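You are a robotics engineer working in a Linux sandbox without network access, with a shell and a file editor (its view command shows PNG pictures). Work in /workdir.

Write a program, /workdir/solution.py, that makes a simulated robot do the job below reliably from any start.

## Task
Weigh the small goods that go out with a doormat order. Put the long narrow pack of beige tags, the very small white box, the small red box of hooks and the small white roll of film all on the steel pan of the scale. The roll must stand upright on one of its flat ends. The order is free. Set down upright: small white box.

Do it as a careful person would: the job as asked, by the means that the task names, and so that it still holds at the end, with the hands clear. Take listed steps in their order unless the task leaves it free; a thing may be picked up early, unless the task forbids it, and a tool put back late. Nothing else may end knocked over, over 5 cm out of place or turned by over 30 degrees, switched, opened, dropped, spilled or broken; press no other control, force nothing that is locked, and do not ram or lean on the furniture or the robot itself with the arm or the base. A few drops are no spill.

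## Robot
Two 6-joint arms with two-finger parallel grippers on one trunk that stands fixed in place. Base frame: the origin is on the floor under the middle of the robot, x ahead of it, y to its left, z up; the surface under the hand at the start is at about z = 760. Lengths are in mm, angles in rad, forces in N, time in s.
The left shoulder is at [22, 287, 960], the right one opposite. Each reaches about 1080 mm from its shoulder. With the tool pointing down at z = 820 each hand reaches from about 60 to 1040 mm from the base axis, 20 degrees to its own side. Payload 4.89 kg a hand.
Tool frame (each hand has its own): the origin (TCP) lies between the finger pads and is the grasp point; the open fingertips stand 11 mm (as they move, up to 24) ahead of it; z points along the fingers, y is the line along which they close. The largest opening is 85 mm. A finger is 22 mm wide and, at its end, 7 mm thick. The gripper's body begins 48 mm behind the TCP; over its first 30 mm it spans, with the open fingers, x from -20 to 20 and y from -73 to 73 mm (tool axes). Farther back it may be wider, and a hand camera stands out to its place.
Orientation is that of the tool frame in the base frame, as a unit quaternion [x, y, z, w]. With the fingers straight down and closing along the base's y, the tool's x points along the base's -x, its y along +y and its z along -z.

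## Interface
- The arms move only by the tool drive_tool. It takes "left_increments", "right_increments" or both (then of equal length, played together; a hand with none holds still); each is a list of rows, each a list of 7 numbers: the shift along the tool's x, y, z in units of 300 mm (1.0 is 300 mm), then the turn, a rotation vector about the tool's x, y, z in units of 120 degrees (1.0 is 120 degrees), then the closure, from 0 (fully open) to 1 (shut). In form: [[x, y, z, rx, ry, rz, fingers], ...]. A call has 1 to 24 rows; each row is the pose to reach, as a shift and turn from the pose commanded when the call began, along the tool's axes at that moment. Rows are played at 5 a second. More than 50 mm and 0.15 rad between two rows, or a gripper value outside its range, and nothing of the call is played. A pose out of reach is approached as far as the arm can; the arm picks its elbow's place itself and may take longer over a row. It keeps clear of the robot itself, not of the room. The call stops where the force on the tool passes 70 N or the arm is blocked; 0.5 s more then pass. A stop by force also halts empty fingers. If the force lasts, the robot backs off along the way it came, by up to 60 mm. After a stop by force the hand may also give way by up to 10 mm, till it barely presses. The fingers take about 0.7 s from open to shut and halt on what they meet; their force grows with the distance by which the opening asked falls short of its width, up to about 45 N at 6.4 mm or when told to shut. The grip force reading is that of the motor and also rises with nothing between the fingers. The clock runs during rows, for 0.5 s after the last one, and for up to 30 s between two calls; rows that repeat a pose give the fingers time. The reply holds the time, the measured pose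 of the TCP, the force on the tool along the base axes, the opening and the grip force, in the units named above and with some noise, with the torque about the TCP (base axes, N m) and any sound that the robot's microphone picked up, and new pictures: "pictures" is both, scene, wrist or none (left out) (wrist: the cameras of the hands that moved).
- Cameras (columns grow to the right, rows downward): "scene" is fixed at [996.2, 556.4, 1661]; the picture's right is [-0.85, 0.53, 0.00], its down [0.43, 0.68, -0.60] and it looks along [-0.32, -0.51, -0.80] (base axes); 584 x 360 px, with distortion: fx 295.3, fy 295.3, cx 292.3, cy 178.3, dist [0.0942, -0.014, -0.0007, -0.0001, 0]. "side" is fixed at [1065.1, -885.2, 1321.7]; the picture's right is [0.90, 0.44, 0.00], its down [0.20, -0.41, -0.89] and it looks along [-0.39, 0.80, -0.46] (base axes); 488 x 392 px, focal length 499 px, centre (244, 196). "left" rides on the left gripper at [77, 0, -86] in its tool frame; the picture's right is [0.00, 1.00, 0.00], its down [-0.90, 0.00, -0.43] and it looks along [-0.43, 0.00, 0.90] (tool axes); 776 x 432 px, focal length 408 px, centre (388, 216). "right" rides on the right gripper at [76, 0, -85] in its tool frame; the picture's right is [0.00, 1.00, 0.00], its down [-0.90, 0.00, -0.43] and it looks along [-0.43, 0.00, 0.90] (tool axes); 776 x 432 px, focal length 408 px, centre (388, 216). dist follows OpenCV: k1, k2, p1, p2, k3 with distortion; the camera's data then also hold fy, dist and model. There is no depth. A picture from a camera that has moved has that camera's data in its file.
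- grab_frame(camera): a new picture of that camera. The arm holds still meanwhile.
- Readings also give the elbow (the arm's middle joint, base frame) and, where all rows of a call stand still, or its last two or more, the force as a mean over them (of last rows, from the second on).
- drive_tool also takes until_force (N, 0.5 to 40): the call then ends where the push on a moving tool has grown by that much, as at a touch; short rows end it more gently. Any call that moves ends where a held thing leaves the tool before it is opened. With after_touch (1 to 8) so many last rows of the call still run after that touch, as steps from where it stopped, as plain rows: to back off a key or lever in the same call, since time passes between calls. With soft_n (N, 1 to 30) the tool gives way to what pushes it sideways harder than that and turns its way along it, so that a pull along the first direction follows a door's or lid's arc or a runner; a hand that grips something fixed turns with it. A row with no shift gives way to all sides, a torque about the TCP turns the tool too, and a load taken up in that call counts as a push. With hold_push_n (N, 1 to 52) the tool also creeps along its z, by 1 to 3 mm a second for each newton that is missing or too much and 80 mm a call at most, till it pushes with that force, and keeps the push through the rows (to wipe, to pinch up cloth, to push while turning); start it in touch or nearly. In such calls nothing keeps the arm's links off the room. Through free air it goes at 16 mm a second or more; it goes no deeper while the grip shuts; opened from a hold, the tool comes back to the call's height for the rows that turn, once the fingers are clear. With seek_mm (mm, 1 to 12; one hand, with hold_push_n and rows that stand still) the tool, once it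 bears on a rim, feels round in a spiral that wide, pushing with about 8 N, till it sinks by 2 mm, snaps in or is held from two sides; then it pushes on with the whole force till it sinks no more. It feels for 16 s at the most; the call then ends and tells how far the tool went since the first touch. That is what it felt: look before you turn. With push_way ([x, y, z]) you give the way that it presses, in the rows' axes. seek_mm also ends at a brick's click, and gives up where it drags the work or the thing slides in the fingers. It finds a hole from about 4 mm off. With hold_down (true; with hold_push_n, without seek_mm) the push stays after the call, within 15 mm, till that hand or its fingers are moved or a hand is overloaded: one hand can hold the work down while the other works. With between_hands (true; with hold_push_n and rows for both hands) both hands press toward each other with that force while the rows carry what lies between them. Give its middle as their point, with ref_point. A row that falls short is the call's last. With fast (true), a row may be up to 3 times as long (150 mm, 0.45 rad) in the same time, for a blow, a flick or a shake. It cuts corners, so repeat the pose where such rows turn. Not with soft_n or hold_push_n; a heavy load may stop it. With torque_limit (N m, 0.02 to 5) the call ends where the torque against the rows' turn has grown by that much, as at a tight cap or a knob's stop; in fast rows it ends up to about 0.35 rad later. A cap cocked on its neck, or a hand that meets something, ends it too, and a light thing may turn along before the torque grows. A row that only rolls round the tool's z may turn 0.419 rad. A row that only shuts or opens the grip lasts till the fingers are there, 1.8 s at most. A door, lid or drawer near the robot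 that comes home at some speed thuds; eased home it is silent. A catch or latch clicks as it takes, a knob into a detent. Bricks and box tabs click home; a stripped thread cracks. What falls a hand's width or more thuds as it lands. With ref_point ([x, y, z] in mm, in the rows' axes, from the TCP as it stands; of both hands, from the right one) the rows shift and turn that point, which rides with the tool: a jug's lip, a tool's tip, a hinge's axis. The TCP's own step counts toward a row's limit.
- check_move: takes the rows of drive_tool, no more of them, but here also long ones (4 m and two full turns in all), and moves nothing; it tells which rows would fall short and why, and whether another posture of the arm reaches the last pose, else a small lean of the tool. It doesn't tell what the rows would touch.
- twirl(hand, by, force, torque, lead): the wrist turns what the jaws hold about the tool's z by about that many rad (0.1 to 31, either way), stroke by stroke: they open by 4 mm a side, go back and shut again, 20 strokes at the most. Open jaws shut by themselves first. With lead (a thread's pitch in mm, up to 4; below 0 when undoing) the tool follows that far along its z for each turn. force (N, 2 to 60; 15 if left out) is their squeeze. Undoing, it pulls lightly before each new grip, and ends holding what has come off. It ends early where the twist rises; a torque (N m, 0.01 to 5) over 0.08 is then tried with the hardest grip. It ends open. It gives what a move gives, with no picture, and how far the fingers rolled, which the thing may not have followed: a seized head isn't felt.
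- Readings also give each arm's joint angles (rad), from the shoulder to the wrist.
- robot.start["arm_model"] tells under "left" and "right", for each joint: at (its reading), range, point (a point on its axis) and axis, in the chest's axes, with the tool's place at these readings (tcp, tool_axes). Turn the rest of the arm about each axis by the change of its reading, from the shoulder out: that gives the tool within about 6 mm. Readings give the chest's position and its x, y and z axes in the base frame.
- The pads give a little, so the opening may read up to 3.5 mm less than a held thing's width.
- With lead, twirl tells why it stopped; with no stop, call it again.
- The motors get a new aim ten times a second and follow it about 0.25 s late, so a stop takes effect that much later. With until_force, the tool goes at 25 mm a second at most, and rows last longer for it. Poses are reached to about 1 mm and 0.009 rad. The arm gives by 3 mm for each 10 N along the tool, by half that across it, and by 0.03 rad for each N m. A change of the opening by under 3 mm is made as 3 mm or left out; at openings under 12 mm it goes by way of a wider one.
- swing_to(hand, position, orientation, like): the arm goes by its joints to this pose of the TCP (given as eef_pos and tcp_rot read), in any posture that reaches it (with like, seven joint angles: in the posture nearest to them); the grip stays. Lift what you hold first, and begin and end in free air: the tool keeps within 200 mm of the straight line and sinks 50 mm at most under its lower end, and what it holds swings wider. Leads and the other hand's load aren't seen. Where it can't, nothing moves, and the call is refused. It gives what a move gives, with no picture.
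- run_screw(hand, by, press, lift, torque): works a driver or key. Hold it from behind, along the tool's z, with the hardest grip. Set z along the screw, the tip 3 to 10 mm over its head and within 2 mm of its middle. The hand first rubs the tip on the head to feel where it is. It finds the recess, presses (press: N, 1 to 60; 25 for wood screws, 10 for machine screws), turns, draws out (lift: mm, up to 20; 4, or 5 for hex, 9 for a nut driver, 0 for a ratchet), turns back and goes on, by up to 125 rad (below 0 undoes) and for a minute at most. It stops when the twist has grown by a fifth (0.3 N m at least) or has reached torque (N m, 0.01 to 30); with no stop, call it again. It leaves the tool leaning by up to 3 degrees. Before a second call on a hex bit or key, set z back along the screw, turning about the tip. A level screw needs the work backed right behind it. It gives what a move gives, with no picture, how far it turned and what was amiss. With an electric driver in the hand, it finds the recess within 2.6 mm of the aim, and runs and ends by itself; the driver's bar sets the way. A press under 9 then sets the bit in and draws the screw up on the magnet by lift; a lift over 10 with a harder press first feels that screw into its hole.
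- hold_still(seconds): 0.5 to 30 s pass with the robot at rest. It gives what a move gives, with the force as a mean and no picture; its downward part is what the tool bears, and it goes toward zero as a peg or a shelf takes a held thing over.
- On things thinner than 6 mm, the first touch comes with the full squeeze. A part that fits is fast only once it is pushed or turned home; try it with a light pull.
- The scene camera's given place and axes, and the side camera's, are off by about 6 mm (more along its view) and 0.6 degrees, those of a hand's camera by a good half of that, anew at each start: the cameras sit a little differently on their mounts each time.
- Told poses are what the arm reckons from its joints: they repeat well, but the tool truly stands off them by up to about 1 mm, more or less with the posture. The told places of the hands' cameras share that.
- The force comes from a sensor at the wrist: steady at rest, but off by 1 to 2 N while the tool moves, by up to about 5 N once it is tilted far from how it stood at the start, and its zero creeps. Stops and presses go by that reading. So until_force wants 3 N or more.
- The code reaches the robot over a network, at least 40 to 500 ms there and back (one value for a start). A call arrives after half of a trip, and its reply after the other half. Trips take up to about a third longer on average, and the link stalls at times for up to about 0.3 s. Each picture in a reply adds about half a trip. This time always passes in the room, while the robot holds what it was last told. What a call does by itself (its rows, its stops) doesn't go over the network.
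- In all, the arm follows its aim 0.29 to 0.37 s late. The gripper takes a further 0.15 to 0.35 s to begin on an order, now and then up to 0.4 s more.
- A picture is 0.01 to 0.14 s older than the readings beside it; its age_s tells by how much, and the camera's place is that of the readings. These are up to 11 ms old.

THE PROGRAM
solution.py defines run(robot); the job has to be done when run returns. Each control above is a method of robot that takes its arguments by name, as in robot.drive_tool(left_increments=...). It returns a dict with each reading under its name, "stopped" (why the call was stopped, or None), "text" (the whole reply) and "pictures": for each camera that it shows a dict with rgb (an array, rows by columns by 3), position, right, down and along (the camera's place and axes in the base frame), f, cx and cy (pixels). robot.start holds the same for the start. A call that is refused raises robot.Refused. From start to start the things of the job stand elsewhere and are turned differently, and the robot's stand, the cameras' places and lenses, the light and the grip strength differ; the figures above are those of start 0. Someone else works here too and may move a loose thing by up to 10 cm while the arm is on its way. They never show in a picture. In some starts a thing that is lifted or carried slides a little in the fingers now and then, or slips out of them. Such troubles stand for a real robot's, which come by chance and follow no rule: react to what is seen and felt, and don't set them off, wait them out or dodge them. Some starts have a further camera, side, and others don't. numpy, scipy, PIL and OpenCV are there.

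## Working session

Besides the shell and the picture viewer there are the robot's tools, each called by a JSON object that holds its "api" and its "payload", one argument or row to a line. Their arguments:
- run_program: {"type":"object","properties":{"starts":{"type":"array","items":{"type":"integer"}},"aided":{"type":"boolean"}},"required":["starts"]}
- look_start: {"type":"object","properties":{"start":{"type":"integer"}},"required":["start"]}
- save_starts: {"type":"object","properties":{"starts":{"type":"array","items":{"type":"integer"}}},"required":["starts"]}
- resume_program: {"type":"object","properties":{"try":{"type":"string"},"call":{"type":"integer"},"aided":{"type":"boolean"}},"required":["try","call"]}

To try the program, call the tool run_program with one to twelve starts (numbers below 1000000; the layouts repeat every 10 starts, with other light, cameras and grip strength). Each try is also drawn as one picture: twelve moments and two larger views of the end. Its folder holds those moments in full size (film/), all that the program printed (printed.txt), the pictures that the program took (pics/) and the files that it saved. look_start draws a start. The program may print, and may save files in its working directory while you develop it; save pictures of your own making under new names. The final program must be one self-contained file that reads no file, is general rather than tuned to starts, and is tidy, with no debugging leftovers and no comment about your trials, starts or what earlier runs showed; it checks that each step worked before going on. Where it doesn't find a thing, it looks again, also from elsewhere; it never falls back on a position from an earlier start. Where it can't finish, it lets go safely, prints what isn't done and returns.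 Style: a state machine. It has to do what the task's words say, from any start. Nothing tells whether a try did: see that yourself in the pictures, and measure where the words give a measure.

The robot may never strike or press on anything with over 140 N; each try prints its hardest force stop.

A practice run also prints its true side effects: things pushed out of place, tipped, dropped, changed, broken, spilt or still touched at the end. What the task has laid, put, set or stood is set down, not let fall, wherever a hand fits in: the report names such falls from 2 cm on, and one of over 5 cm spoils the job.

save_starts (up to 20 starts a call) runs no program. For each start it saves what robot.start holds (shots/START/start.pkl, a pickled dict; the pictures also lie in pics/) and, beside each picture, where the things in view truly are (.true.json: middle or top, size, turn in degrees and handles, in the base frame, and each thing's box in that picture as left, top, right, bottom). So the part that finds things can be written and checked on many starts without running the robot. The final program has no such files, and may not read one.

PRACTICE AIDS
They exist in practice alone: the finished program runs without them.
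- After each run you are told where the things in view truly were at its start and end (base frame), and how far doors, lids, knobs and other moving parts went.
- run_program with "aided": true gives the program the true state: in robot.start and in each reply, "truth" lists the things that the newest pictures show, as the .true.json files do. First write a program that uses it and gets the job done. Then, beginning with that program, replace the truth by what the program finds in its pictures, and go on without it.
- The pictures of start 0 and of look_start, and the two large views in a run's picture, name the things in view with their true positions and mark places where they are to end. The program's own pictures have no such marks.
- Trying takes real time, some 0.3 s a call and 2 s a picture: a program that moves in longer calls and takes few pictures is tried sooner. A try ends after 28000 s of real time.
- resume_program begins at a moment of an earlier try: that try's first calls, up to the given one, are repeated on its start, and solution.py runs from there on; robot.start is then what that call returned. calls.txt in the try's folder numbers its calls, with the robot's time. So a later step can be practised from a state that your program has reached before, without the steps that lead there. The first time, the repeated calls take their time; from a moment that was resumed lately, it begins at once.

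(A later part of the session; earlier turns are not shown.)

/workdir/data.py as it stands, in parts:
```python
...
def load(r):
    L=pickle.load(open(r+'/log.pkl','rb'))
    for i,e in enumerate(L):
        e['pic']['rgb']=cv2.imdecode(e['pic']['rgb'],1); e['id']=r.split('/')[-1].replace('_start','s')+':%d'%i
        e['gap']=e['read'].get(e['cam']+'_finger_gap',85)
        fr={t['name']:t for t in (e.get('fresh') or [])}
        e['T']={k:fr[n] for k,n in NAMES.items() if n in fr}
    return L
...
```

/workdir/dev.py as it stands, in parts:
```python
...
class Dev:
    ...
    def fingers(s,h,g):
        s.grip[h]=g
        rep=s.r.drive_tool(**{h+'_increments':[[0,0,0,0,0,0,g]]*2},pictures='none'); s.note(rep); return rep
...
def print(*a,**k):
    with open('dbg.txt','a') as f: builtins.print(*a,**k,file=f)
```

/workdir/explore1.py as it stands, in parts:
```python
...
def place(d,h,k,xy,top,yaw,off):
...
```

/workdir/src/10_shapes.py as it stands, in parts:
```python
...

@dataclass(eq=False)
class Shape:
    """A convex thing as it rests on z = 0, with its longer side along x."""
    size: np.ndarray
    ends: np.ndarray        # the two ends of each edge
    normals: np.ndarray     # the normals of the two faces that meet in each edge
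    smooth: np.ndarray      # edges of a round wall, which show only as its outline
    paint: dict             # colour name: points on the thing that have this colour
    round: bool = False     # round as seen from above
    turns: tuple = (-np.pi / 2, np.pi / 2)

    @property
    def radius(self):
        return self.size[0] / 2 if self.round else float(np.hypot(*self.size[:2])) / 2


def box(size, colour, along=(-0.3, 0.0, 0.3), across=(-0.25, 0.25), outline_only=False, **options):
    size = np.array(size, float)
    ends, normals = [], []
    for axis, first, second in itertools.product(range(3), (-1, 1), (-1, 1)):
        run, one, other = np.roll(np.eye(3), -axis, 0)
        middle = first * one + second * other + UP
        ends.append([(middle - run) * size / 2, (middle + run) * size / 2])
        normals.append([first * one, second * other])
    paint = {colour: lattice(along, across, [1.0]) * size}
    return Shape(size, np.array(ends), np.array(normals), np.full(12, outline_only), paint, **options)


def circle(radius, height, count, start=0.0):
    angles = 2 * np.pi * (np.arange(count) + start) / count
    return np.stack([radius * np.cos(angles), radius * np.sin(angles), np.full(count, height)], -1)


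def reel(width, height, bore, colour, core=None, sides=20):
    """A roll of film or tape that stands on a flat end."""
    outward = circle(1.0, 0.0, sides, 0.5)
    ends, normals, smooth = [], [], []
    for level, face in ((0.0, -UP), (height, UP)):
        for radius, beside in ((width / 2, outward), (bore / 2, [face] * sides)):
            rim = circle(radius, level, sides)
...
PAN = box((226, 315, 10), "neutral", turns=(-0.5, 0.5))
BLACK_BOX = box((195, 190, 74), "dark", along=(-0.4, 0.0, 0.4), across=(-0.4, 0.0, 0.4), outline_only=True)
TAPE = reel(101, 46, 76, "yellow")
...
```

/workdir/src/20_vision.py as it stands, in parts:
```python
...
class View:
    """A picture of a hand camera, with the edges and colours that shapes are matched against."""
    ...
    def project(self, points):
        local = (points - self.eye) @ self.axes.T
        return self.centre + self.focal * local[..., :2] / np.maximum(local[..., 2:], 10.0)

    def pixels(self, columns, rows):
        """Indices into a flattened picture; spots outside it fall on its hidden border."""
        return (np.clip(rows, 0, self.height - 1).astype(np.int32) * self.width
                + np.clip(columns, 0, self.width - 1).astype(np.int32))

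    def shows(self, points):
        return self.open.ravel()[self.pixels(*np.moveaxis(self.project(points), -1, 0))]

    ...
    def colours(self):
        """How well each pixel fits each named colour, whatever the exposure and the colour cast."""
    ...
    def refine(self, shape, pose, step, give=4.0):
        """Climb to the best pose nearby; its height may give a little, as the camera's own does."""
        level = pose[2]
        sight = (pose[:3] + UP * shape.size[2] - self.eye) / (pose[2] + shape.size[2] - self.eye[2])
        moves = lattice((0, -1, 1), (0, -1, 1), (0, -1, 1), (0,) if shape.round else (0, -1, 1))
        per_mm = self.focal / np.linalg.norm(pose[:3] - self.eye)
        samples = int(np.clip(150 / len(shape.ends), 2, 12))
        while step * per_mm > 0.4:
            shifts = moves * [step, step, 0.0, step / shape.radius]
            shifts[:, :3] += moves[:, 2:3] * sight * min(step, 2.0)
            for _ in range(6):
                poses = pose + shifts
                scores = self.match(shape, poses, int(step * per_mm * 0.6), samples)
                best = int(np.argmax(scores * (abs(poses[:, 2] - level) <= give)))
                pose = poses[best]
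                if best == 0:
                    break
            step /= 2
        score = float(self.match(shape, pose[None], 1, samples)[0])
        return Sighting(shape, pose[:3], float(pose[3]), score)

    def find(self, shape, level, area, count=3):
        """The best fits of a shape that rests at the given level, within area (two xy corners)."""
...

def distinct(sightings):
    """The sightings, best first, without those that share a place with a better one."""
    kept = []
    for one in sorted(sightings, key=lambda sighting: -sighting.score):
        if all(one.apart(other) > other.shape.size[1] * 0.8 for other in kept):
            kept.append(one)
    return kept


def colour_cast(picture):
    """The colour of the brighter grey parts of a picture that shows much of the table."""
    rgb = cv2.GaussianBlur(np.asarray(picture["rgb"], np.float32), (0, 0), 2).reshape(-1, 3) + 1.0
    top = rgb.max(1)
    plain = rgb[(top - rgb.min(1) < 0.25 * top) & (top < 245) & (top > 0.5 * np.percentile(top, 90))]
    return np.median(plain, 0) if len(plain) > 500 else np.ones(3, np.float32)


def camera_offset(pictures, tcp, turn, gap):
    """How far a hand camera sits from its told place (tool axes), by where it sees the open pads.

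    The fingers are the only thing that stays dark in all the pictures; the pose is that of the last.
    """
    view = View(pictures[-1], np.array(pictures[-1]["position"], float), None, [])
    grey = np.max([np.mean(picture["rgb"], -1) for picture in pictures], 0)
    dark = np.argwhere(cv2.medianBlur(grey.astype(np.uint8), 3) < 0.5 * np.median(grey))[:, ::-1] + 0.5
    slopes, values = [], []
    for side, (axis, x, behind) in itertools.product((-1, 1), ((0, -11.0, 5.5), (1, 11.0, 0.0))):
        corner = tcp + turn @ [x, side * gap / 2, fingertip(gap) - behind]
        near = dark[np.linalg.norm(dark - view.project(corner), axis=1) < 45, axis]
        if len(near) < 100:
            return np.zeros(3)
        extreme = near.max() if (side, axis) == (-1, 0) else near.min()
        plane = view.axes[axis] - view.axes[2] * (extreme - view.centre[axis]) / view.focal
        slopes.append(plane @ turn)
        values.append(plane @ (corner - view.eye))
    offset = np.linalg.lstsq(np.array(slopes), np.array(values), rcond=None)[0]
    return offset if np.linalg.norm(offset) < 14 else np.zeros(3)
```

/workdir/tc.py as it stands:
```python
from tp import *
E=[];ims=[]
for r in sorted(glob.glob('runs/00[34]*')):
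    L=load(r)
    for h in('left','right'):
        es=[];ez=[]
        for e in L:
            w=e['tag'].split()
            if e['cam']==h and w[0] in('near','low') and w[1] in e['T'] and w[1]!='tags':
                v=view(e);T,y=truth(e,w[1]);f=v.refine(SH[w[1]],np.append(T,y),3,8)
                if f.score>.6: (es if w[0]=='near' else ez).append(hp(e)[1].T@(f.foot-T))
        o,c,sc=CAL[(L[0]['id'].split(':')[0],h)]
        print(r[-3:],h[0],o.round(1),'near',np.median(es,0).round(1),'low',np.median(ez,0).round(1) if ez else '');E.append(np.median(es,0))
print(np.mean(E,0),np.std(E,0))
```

View /workdir/v/a.png

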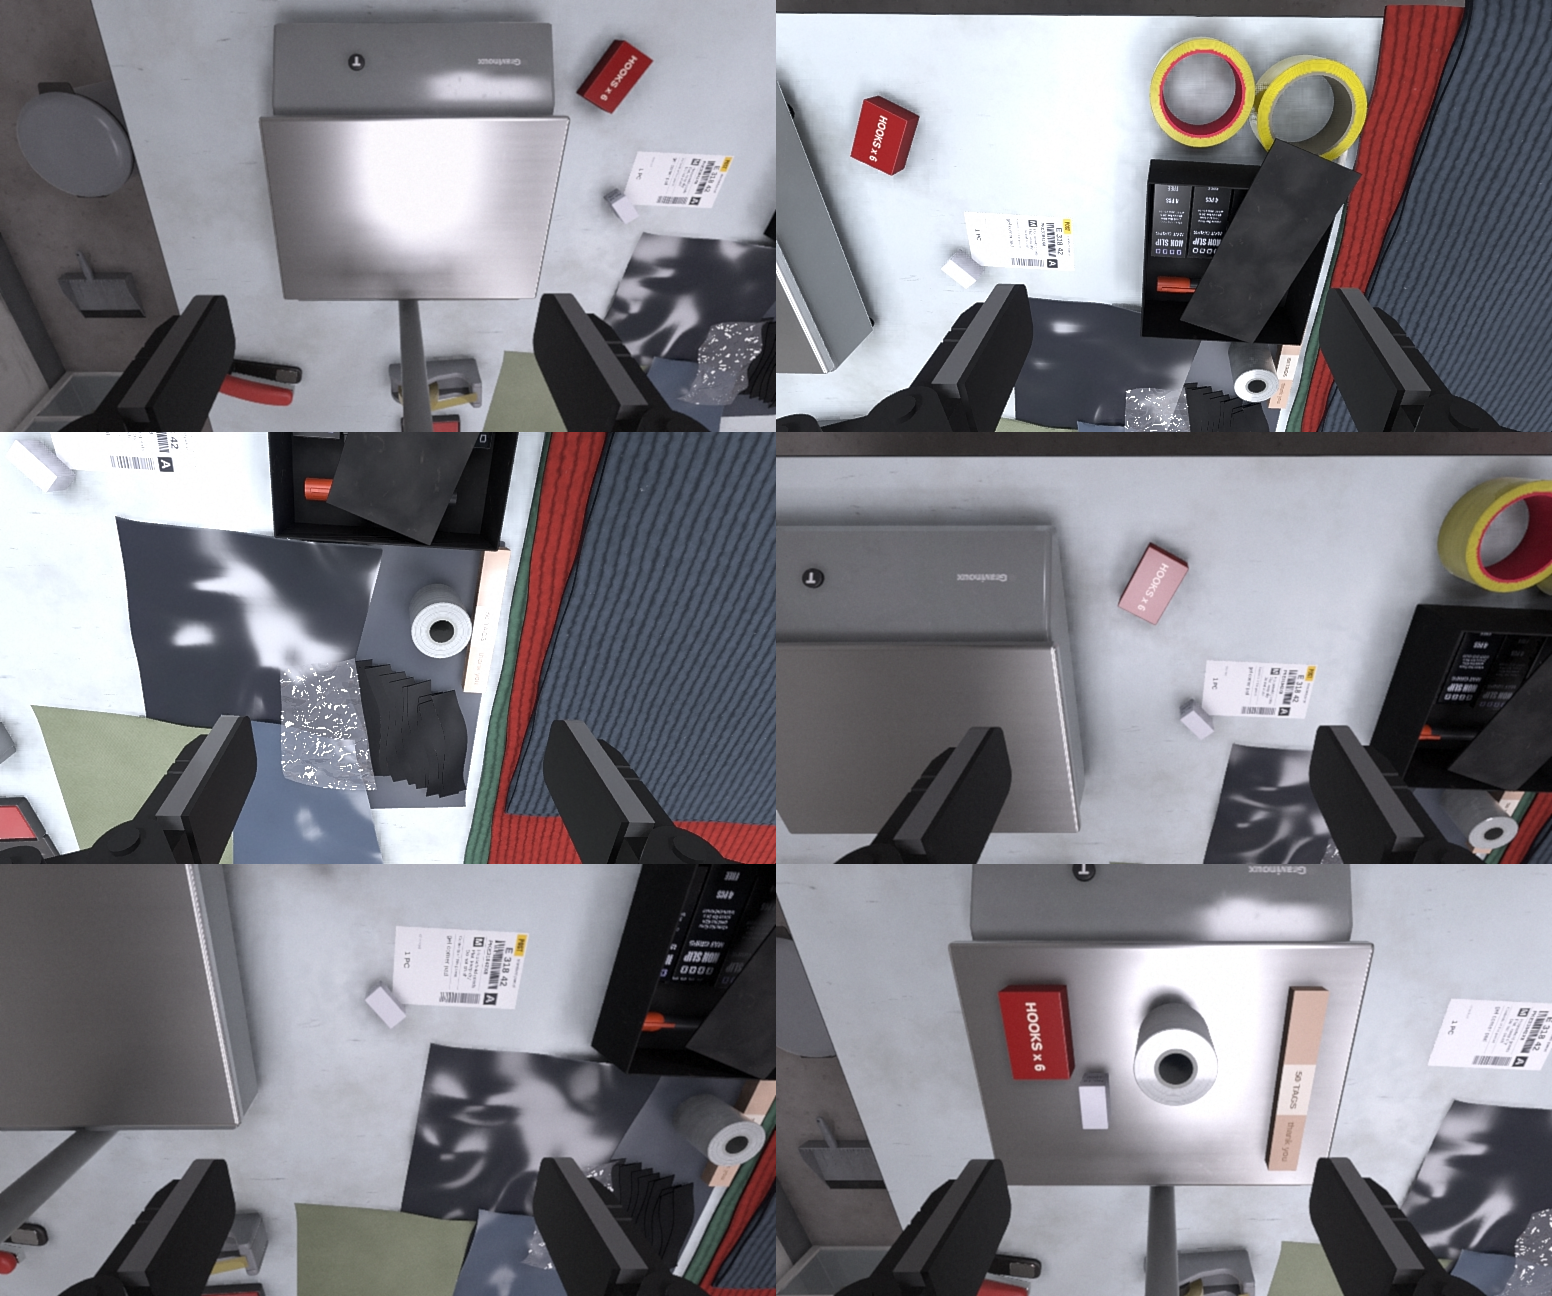

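```bash
cd /workdir && sed -i 's/((0, -11.0, 5.5), (1, 11.0, 0.0))/((0, -11.0, 5.5), (1, 8.3, 0.0))/' src/20_vision.py && python tc.py | grep ' r \[' | cut -c1-80; python - <<'E'
import json,glob
T={}
for f in glob.glob('shots/0/pics/*.true.json'):
    for t in json.load(open(f))['things']: T[t['name']]=t
for n,t in T.items(): print(n,t.get('centre',t.get('top')),t.get('size'),t.get('foot_top_z'),t.get('yaw'))
E
```

```text
rt0 r [  6.8  -2.6 -11. ] near [ 0.6  0.8 -1.3] low [ 2.   0.3 -2.9]
rt1 r [ 5.   2.1 -5.5] near [ 0.5  0.8 -0.3] low [ 1.2  0.4 -1.3]
rt3 r [ 1.1 -1.1  0.8] near [-0.2 -0.   0.5] low [-1.2 -0.2 -0.3]
t10 r [ 1.   1.6 -2.5] near [ 0.3  0.7 -1.5] low [ 0.4 -0.2 -2.2]
t11 r [-2.2  2.7 -2.8] near [ 1.6 -0.3 -0.1] low [ 1.7 -1.  -2.9]
t14 r [ 1.1  1.1 -0.8] near [0.9 0.5 0.1] low [ 0.9  0.1 -0.7]
t15 r [ 5.  -1.7 -5. ] near [ 1.   0.  -0.9] low [ 0.5  0.1 -0.8]
t16 r [-0.5  1.8  3.2] near [ 2.  -0.4 -1.1] low [ 1.2 -0.1 -0.5]
t17 r [-0.1 -1.5 -4.6] near [-0.1 -0.8 -1. ] low [ 0.3 -0.8 -2.9]
rt5 r [-1.7 -2.  -4.1] near [ 1.2 -0.1 -1.4] low [ 0.8 -0.1 -0.8]
rt6 r [ 2.9 -0.7 -3. ] near [ 0.3 -0.1 -0.7] low [ 1.5 -0.6 -2.4]
rt7 r [ 1.4 -2.4  4.6] near [ 0.1 -1.3  0.9] low [ 1.  -0.8 -1.2]
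rt8 r [ 2.6 -2.5 -5. ] near [ 1.7  0.2 -1.1] low [ 1.4 -0.1 -1.5]
white film roll [878.0, 315.0, 792.0] [58.0, 57.0, 62.0] [761.0, 823.0] -90.0
parcel scale pan [710.0, -350.0, 865.0] [296.0, 220.0] None -90.0
pack of kraft tags [892.0, 367.0, 769.0] [26.0, 165.0, 16.0] [760.0, 777.0] -93.0
small white box [755.0, 38.0, 773.0] [21.0, 40.0, 26.0] [760.0, 787.0] 24.0
red box of hooks [507.0, -125.0, 772.0] [70.0, 45.0, 24.0] [760.0, 784.0] -105.0
parcel scale [690.0, -350.0, 970.0] [320.0, 360.0, 420.0] [760.0, 1180.0] -90.0
parcel scale tare button [546.0, -410.0, 824.0] None None None
amber parcel tape [518.0, 229.0, 782.0] [100.0, 98.0, 45.0] [760.0, 805.0] -90.0
black divider board [672.0, 297.0, 835.0] [92.0, 226.0, 3.0] [834.0, 837.0] -112.0
mat grip pack [670.0, 334.0, 776.0] [42.0, 100.0, 8.0] [772.0, 780.0] -93.0
yellow parcel tape [536.0, 334.0, 784.0] [104.0, 101.0, 48.0] [760.0, 808.0] -90.0
black grip box [697.0, 267.0, 797.0] [190.0, 195.0, 74.0] [760.0, 834.0] -93.0
```

```bash
cd /workdir && sed -i 's/((0, -11.0, 5.5), (1, 8.3, 0.0))/((0, -11.0, 4.5), (1, 9.0, 0.0))/' src/20_vision.py && bash build.sh && (nohup python te.py red,white,roll,tags > te.out 2>&1 &) ; python - <<'E'
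import pickle
st=pickle.load(open('shots/0/start.pkl','rb'))
print([k for k in st]); print(st['arm_model']['left'].keys()); print({k:(v if k!='rgb' else v.shape) for k,v in st['pictures']['left'].items()})
E
cat build.sh; grep -h -A3 "STOP" runs/004*/dbg.txt | grep -v "changed by" | grep -A3 "STOP" | cut -c1-150 | head -70
```

```text
['stopped', 'text', 'clock', 'left_eef_pos', 'left_tcp_rot', 'left_force', 'left_wrist_torque', 'left_finger_gap', 'left_finger_force', 'left_joint angles', 'left_elbow', 'right_eef_pos', 'right_tcp_rot', 'right_force', 'right_wrist_torque', 'right_finger_gap', 'right_finger_force', 'right_joint angles', 'right_elbow', 'chest position', 'chest axes', 'pictures', 'arm_model']
dict_keys(['at', 'range', 'point', 'axis', 'slides', 'tcp', 'tool_axes'])
{'position': array([ 465.2,  141.7, 1203.3]), 'right': array([-1.e-04,  1.e+00, -9.e-04]), 'down': array([9.026e-01, 4.000e-04, 4.306e-01]), 'along': array([ 4.306e-01, -7.000e-04, -9.026e-01]), 'f': 408.4, 'cx': 388.0, 'cy': 216.0, 'age_s': 0.126, 'rgb': (432, 776, 3)}
cd /workdir; cat src/*.py > sol.py
STOP left stopped in row 6 (left hand): the held thing left the tool; the commanded pose is now the measured one [569.7 -69.7 809.7] 0.0
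touch 13.284785613759254 [0.3, 0.1, 1.2]
   placed tags [570.0, -68.0, 768.0] -90.0 0 t=239.2
   go tags [570.0, -68.0, 768.0] -90.0 0 t=245.6
--
STOP right stopped in row 6 (right hand): the held thing left the tool; the commanded pose is now the measured one [ 652.3 -199.1  915.9] 0.0
   over tags [618.0, -145.0, 768.0] -90.0 0 t=267.5
   tcp [ 652.3 -199.1  915.9] 0.0
clock: 267.5
--
STOP left stopped in row 7 (left hand): the held thing left the tool; the commanded pose is now the measured one [777.7 314.9 933. ] 46.8
   up roll [785.0, 282.0, 792.0] -92.0 0 t=108.8
gap 46.8 [0.0, 0.2, 0.1]
clock: 108.8
--
STOP right stopped in row 7 (right hand): the held thing left the tool; the commanded pose is now the measured one [539.4 -25.2 916.8] 0.0
   up white [539.0, -24.0, 773.0] -43.0 0 t=56.2
gap 0.0 [0.5, 0.3, -0.4]
clock: 56.2
--
STOP right stopped in row 5 (right hand): the held thing left the tool; the commanded pose is now the measured one [519.4 -70.5 880.9] 4.5
   up roll [519.0, -70.0, 791.0] -89.0 0 t=135.6
gap 4.5 [0.4, 0.9, 0.3]
clock: 135.6
--
STOP left stopped in row 6 (left hand): the held thing left the tool; the commanded pose is now the measured one [519.5 -70.1 804.5] 0.0
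touch 13.184785613759232 [0.9, 0.1, 1.5]
   placed tags [520.0, -70.0, 768.0] -90.0 0 t=193.2
   go tags [520.0, -70.0, 768.0] -90.0 0 t=198.2
--
STOP right stopped in row 7 (right hand): the held thing left the tool; the commanded pose is now the measured one [470.5 -20.4 931.1] 42.8
   up roll [467.0, -36.0, 792.0] -97.0 0 t=132.3
gap 42.8 [-0.1, -0.1, -0.3]
clock: 132.3
--
STOP right stopped in row 7 (right hand): the held thing left the tool; the commanded pose is now the measured one [470.3 -20.2 917.3] 0.0
   up tags [470.0, -21.0, 768.0] -90.0 0 t=219.3
gap 0.0 [0.5, 0.5, -0.6]
clock: 219.3
--
STOP right stopped in row 4 (right hand): the held thing left the tool; the commanded pose is now the measured one [479.1 -41.1 916.7] 0.0
   over white [455.0, 17.0, 773.0] 71.0 0 t=62.0
   tcp [479.1 -41.1 916.7] 0.0
clock: 62.0
```

```bash
cd /workdir && cat > src/00_head.py <<'E'
"""Weigh the small goods: tags, white box, red box and film roll go on the pan of the scale.

The hand cameras find the things by fitting their outlines to the edges in a picture. A state
machine then takes one thing at a time; what lies out of reach of the arm beside the scale is
passed to it by way of a free spot on the table. Lengths are in mm, angles in rad, forces in N.
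A hand's pose is (x, y, z, yaw, pitch): at pitch 0 the fingers point down, and at yaw 0 the
camera is on the robot's side of them.
"""
import itertools
from dataclasses import dataclass, field, replace
from functools import cached_property

import cv2
import numpy as np
from scipy.spatial.transform import Rotation

TABLE_Z = 760.0
PAN_Z = TABLE_Z + 105.0
WORK_AREA = np.array([[330.0, -700.0], [1050.0, 550.0]])
UP = np.array([0.0, 0.0, 1.0])


# ---------------------------------------------------------------- small helpers

def ramp(value, low, high):
    """0 at low, 1 at high, straight between and level beyond."""
    return np.clip((value - low) / (high - low), 0.0, 1.0)


def wrap(angle, period=2 * np.pi):
    return (angle + period / 2) % period - period / 2


def about_z(angle):
    c, s = np.cos(angle), np.sin(angle)
    return np.array([[c, -s, 0.0], [s, c, 0.0], [0.0, 0.0, 1.0]])


def about_y(angle):
    c, s = np.cos(angle), np.sin(angle)
    return np.array([[c, 0.0, s], [0.0, 1.0, 0.0], [-s, 0.0, c]])


def lattice(*axes):
    """Every combination of the given values, one to a row."""
    return np.stack(np.meshgrid(*axes, indexing="ij"), -1).reshape(-1, len(axes)).astype(float)


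def span(low, high, step):
    """Evenly spaced values from low to high, at most step apart."""
    return np.linspace(low, high, int(np.ceil(np.linalg.norm(np.subtract(high, low)) / step)) + 1)


def around(spot, reach):
    """The square about a spot, as two xy corners."""
    return np.array([spot[:2] - reach, spot[:2] + reach])
E
python - <<'E'
s=open('/workdir/src/10_shapes.py').read()
i=s.index('@dataclass(eq=False)\nclass Sighting')
s=s[:i]+'''@dataclass(eq=False)
class Place:
    """A shape at a place: the middle of its foot, its turn about the vertical, and how well it was seen."""
    shape: Shape
    foot: np.ndarray
    yaw: float
    score: float = 0.0

    @property
    def middle(self):
        return self.foot + UP * self.shape.size[2] / 2

    @property
    def top(self):
        return self.foot + UP * self.shape.size[2]

    @property
    def points(self):
        return self.shape.points @ about_z(self.yaw).T + self.foot

    def apart(self, other):
        return float(np.linalg.norm(self.foot[:2] - other.foot[:2]))

    def agrees(self, other, within):
        turned = 0.0 if self.shape.round else abs(wrap(self.yaw - other.yaw, np.pi))
        return self.shape is other.shape and np.linalg.norm(self.foot - other.foot) < within and turned < 0.2

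    def beside(self, points):
        """How far points lie outside its footprint; below 0 within it."""
        local = (points[..., :2] - self.foot[:2]) @ about_z(self.yaw)[:2, :2]
        if self.shape.round:
            return np.linalg.norm(local, axis=-1) - self.shape.radius
        out = abs(local) - self.shape.size[:2] / 2
        return np.linalg.norm(np.maximum(out, 0), axis=-1) + np.minimum(out.max(-1), 0)

    def distance(self, points):
        above = abs(points[..., 2] - self.middle[2]) - self.shape.size[2] / 2
        return np.hypot(np.maximum(self.beside(points), 0), np.maximum(above, 0))
'''
s=s.replace('''        return self.size[0] / 2 if self.round else float(np.hypot(*self.size[:2])) / 2
''','''        return self.size[0] / 2 if self.round else float(np.hypot(*self.size[:2])) / 2

    @cached_property
    def points(self):
        """Points all round its footprint."""
        if self.round:
            return circle(self.radius, 0.0, 16)
        x, y = self.size[:2] / 2
        return lattice(span(-x, x, 14), span(-y, y, 14), [0.0])
''')
open('/workdir/src/10_shapes.py','w').write(s)
s=open('/workdir/src/20_vision.py').read()
s=s.replace('Sighting','Place')
s=s.replace('''def distinct(sightings):
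    """The sightings, best first, without those that share a place with a better one."""
    kept = []
    for one in sorted(sightings, key=lambda sighting: -sighting.score):''','''def distinct(places):
    """The places, best seen first, without those that overlap a better one."""
    kept = []
    for one in sorted(places, key=lambda place: -place.score):''')
s=s.replace('''def colour_cast(picture):''','''def locate(views, shape, level, area=WORK_AREA):
    """Where the views agree that a shape rests, scored by the two that show it best."""
    agreed = []
    for guess in distinct([one for view in views for one in view.find(shape, level, area)])[:6]:
        pose = np.append(guess.foot, guess.yaw)
        fits = [view.refine(shape, pose, 5.0) for view in views if view.shows(guess.top)]
        fits = sorted(fits or [guess], key=lambda fit: -fit.score)[:2]
        foot = np.mean([fit.foot for fit in fits if fit.score >= 0.8 * fits[0].score], 0)
        agreed.append(Place(shape, np.append(foot[:2], level), fits[0].yaw, sum(fit.score for fit in fits) / 2))
    return distinct(agreed)


def colour_cast(picture):''')
open('/workdir/src/20_vision.py','w').write(s)
E
cat > src/30_hand.py <<'E'


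# ---------------------------------------------------------------- the hand's own shape

MAX_GAP = 85.0


def tool(pose):
    """The tool's axes, as columns, for one pose or many."""
    return Rotation.from_euler("ZY", np.asarray(pose)[..., 3:] * [1, -1]).as_matrix() * [-1, 1, -1]


def carried(points, poses):
    """Where points given in the tool frame are, in each of the poses."""
    return points @ np.swapaxes(tool(poses), -1, -2) + poses[..., None, :3]


def drawn_back(pose, rise, back=0.0):
    """The pose drawn back along the fingers by rise, and toward the camera's side by back."""
    return pose + np.append(tool(pose) @ [back, 0.0, -rise], [0.0, 0.0])


def raised(pose, height):
    return pose + [0.0, 0.0, height, 0.0, 0.0]


def fingertip(gap):
    """How far the fingertips stand ahead of the TCP at this opening."""
    return np.sqrt(57.15 ** 2 - (gap / 2 - 5.2) ** 2) - 32.9


def finger_parts(gap):
    """The corners of the convex parts of both fingers and of the palm, in the tool frame."""
    half, tip = gap / 2, fingertip(gap)
    knuckle = (np.interp(gap, (0, 43, 85), (62, 68, 71)), -np.interp(gap, (0, 43, 85), (66, 80, 94)))
    sections = (
        (11, [(half, tip), (half + 7, tip), (half + 13, tip - 7), (half + 13, tip - 42), (half, tip - 42)]),
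        (18, [(half + 2, tip - 42), (half + 32, tip - 47), knuckle, (5, -80)]),
        (20, [(0, -50), (22, -50), (42, -85), (0, -85)]),
    )
    return [np.array([(x, side * y, z) for x in (-width, width) for y, z in outline])
            for side in (-1, 1) for width, outline in sections]


BODY = np.vstack([
    lattice(span(38, 102, 16), (-14, 14), (-86, -120)),
    lattice((-56, -43, -30), (-19, 0, 19), (-86, -126)),
    *(circle(radius, -behind, 12) for radius, behind in ((38, 103), (40, 140), (48, 180), (60, 240), (60, 300))),
])


def hand_points(gap, step=12.0):
    """Points on the outside of the hand, with its camera and wrist, in the tool frame."""
    lines = [span(one, other, step)[1:] for part in finger_parts(gap) for one, other in zip(part, np.roll(part, -1, 0))]
    return np.vstack([*lines, BODY])
E
cat > src/40_arm.py <<'E'


# ---------------------------------------------------------------- moving an arm

class Slipped(Exception):
    """The held thing has left the fingers."""


class Stuck(Exception):
    """A move can't be made, or didn't get where it should."""


class Arm:
    """One arm with its gripper and its camera."""
    MAX_STRETCH = 790.0
    TURN_PACE = 0.13

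    def __init__(self, robot, hand):
        self.robot, self.hand = robot, hand
        self.side = 1 if hand == "left" else -1
        self.base = np.add(robot.start["chest position"], robot.start["arm_model"][hand]["point"][0])
        self.rest = np.array([390.0, self.side * 490.0, 1180.0, 0.0, 0.0])
        self.closure = 0.0
        self.holding = False
        self.cast = None
        self.offset = np.zeros(3)
        self.read(robot.start)

    def read(self, reply):
        self.turn = Rotation.from_quat(reply[f"{self.hand}_tcp_rot"]).as_matrix()
        yaw = np.arctan2(-self.turn[0, 1], self.turn[1, 1])
        pitch = np.arcsin(self.turn[:, 2] @ about_z(yaw)[:, 0])
        self.pose = np.append(reply[f"{self.hand}_eef_pos"], [yaw, pitch])
        self.gap = float(reply[f"{self.hand}_finger_gap"])

    def heading(self, points):
        return np.arctan2(points[..., 1] - self.base[1], points[..., 0] - self.base[0])

    def wrist(self, poses):
        """The middles of the three wrist joints, from the hand to the forearm."""
        along = tool(poses)[..., 2]
        centre = poses[..., :3] - 242 * along
        out = np.linalg.norm((centre - self.base)[..., :2], axis=-1)
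        swing = self.heading(centre) + self.side * np.arcsin(134 / np.maximum(out, 135))
        across = np.stack([-np.sin(swing), np.cos(swing), 0 * swing], -1)
        link = np.cross(across, along)
        second = centre + 100 * link / np.linalg.norm(link, axis=-1, keepdims=True)
        return np.stack([centre, second, second + 127 * self.side * across], -2)

    def reaches(self, poses):
        forearm = self.wrist(poses)[..., 2, :] - self.base
        return bool(np.all((np.linalg.norm(forearm, axis=-1) < self.MAX_STRETCH)
                           & (np.linalg.norm(forearm[..., :2], axis=-1) > 120)
                           & (abs(poses[..., 3] - self.heading(poses)) < 2.1) & (abs(poses[..., 3]) < 2.7)))

    def drive(self, poses, **options):
        """Play one row for each pose; tell why the call was stopped, if it was."""
        shifts = (poses[:, :3] - self.pose[:3]) @ self.turn / 300
        turns = Rotation.from_matrix(self.turn.T @ tool(poses)).as_rotvec() / np.radians(120)
        rows = np.column_stack([shifts, turns, np.full(len(poses), self.closure)])
        return self.play(rows, **options)

    def play(self, rows, **options):
        reply = self.robot.drive_tool(**{f"{self.hand}_increments": rows.tolist()}, pictures="none", **options)
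        self.read(reply)
        if self.holding and (self.gap < 12 or "left the tool" in (reply["stopped"] or "")):
            self.holding = False
            raise Slipped
        return reply["stopped"]

    def follow(self, path, pace=45.0, **options):
        """Ease along a path at pace mm a row. With until_force, tell whether it ended at a touch."""
        path = np.vstack([self.pose, path])
        steps = np.diff(path, axis=0)
        rows = np.hypot(np.linalg.norm(steps[:, :3], axis=1) / pace, np.linalg.norm(steps[:, 3:], axis=1) / self.TURN_PACE)
        marks = np.append(0.0, np.cumsum(rows))
        stages = span(0.0, marks[-1], 21.0)
        for begin, end in zip(stages, stages[1:]):
            count = int(np.ceil(end - begin)) + 3
            speeds = np.minimum(np.minimum(np.arange(count), np.arange(count)[::-1]) + 1, 3)
            at = begin + (end - begin) * np.cumsum(speeds) / speeds.sum()
            stopped = self.drive(np.column_stack([np.interp(at, marks, column) for column in path.T]), **options)
            if stopped and "until_force" in options:
                return True
            if stopped:
                raise Stuck(stopped)
        if np.linalg.norm(self.pose[:3] - path[-1, :3]) > 10:
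            raise Stuck("the hand fell short")
        return False

    def set_gap(self, gap):
        self.closure = float(1 - gap / MAX_GAP)
        self.holding = False
        self.play(np.array([[0.0] * 6 + [self.closure]] * 2))

    def snap(self):
        """A picture of the hand's camera, with how the hand stood for it."""
        reply = self.robot.grab_frame(camera=self.hand)
        self.read(reply)
        return reply["pictures"][self.hand], self.pose[:3], self.turn, self.gap

    def view(self, picture, tcp, turn, gap):
        if self.cast is None:
            self.cast = colour_cast(picture)
        return View(picture, picture["position"] + turn @ self.offset, self.cast,
                    [part @ turn.T + tcp for part in finger_parts(gap)])

    def look(self):
        return self.view(*self.snap())

    def calibrate(self, snaps):
        pictures = [snap[0] for snap in snaps]
        self.cast = np.median([colour_cast(picture) / colour_cast(picture).mean() for picture in pictures], 0)
        self.offset = camera_offset(pictures, *snaps[-1][1:])
E
cat > src/50_room.py <<'E'


# ---------------------------------------------------------------- the room and the ways through it

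SCALE_TOP = TABLE_Z + 420.0
SCALE_PARTS = (     # shape, its distance behind the middle of the pan, the height of its foot
    (box((232, 320, PAN_Z - TABLE_Z), None), 0.0, TABLE_Z),
    (box((90, 320, 86), None), -156.0, TABLE_Z),
    (box((28, 28, 420), None), 137.0, TABLE_Z),
    (box((40, 180, 95), None), 141.0, SCALE_TOP - 95),
)
CLUTTER = (BLACK_BOX, TAPE, TAPE)
TALLEST_LOOSE = 80.0
FLAT_LITTER = 12.0


class Room:
    """What is known of the table top: the scale, the clutter, the goods, and where it is bare."""
    CELL = 5.0
    CORNER = np.array([100.0, -900.0])
    CELLS = (240, 360)

    def __init__(self, things):
        self.things = things
        self.pan = None
        self.clutter = []
        self.grid = lattice(*map(np.arange, self.CELLS), [0.0]) * self.CELL + np.append(self.CORNER, TABLE_Z)
        self.bare = np.zeros(len(self.grid), bool)

    def cells(self, points):
        index = np.clip(np.rint((points[..., :2] - self.CORNER) / self.CELL), 0, np.subtract(self.CELLS, 1)).astype(int)
        return index[..., 0] * self.CELLS[1] + index[..., 1]

    def by_pan(self, behind, aside, level):
        """A spot given from the middle of the pan: away from the scale's front, and to its left."""
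        return np.append(self.pan.foot[:2], level) + about_z(self.pan.yaw) @ [behind, aside, 0.0]

    def map_out(self, views):
        """Note the bare table and the things that stand about, and see the pan more exactly."""
        for view in views:
            at = view.pixels(*view.project(self.grid).T)
            self.bare |= view.open.ravel()[at] & (view.colours["table"].ravel()[at] > 0.5)
        fits = [view.refine(PAN, np.append(self.pan.foot, self.pan.yaw), 4.0) for view in views]
        fits = [fit for fit in fits if fit.score > 0.7] or [self.pan]
        self.pan = Place(PAN, np.append(np.mean([fit.foot[:2] for fit in fits], 0), self.pan.foot[2]),
                         float(np.mean([fit.yaw for fit in fits])))
        self.clutter = []
        for shape in dict.fromkeys(CLUTTER):
            found = [one for one in locate(views, shape, TABLE_Z) if one.score > 0.45 and self.bears(one)]
            self.clutter += found[:CLUTTER.count(shape)]

    def obstacles(self, but=None):
        scale = [Place(shape, self.by_pan(behind, 0.0, level), self.pan.yaw) for shape, behind, level in SCALE_PARTS]
        return scale + self.clutter + [thing.place for thing in self.things if thing is not but and thing.place]

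    def on_pan(self, place, margin):
        return place.foot[2] == PAN_Z and self.pan.beside(place.points).max() < -margin

    def bears(self, place, but=None):
        """Whether something could rest at this place."""
        if place.foot[2] == PAN_Z and self.pan.beside(place.foot) > 0:
            return False
        return all(other.distance(place.middle) > 3 for other in self.obstacles(but))

    def clearance(self, arm, poses, gap, but=None):
        """The least distance of hand and wrist from the obstacles, and of the hand's body from the table."""
        hand, joints = carried(hand_points(gap), poses), arm.wrist(poses)
        nearest = min(min(other.distance(hand).min(), other.distance(joints).min() - 65) for other in self.obstacles(but))
        return min(nearest, carried(BODY, poses)[..., 2].min() - TABLE_Z)

    def ground(self, margin, litter, but=None):
        """The height of each cell, with the obstacles grown by margin, and litter where it isn't bare."""
        if self.pan is None:
            return np.full(len(self.grid), SCALE_TOP)
        heights = TABLE_Z + np.where(self.bare, 0.0, litter)
        for other in self.obstacles(but):
            near = other.beside(self.grid) < margin
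            heights[near] = np.maximum(heights[near], other.top[2])
        return heights

    def free_way(self, arm, goal):
        """A way for the empty hand that stays well above everything."""
        path = np.linspace(arm.pose, goal, 40)
        hand = carried(hand_points(arm.gap, 40.0), path)
        ground = np.maximum(self.ground(25.0, 0.0), TABLE_Z + TALLEST_LOOSE)
        lifts = np.maximum((ground[self.cells(hand)] + 30 - hand[..., 2]).max(1), 0)
        path[:, 2] = sloped(path, path[:, 2] + lifts, 1.0)
        if not arm.reaches(path):
            raise Stuck("no way within reach")
        return np.vstack([path, goal])

    def low_way(self, arm, goal, thing, load, lift):
        """A way that keeps the load (points in the tool frame) low, and off edges it could tumble from."""
        litter = FLAT_LITTER if len(self.clutter) == len(CLUTTER) else TALLEST_LOOSE
        tight, wide = self.ground(0.0, 0.0, thing), self.ground(14.0, litter, thing)
        points = np.vstack([load, hand_points(arm.gap, 40.0)])
        room = np.where(np.arange(len(points)) < len(load), lift, 12.0)
        start, best = arm.pose, (np.inf, None)
        low, high = np.minimum(start, goal) - 90, np.maximum(start, goal) + 90
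        for x, y, share in lattice(span(low[0], high[0], 45), span(low[1], high[1], 45), (0.0, 0.5, 1.0)):
            via = np.append([x, y], (start + share * (goal - start))[2:])
            legs = [(one, other, np.linalg.norm((other - one) * [1, 1, 0, 100, 100])) for one, other in ((start, via), (via, goal))]
            length = sum(leg[2] for leg in legs)
            if length >= best[0]:
                continue
            path = np.vstack([np.linspace(one, other, int(size / 9) + 2) for one, other, size in legs])
            spots = carried(points, path)
            cells = self.cells(spots)
            at_end = np.minimum(*(np.linalg.norm((path - end) * [1, 1, 0, 100, 100], axis=1) for end in (start, goal))) < 30
            lifts = (np.where(at_end[:, None], tight[cells], wide[cells]) + room - spots[..., 2]).max(1)
            path[:, 2] = sloped(path, path[:, 2] + lifts, 2.5)
            under = tight[cells[:, :len(load)]]
            drop = carried(load[0:1], path)[:, 0, 2] - under.min(1)
            uneven = (under > TABLE_Z).any(1) & (under != PAN_Z).any(1)
            cost = length * (1 + np.mean(drop) / 50 + 8 * np.mean(uneven))
            if cost < best[0] and arm.reaches(path):
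                best = (cost, path)
        return best[1]


def sloped(path, heights, slope):
    """The lowest heights along a path that reach the given ones and climb no steeper than slope."""
    run = np.append(0.0, np.cumsum(np.linalg.norm(np.diff(path, axis=0) * [1, 1, 0, 100, 100], axis=1)))
    return (heights - slope * abs(run[:, None] - run)).max(1)
E
cat te.out
```

```text
(no output)
```

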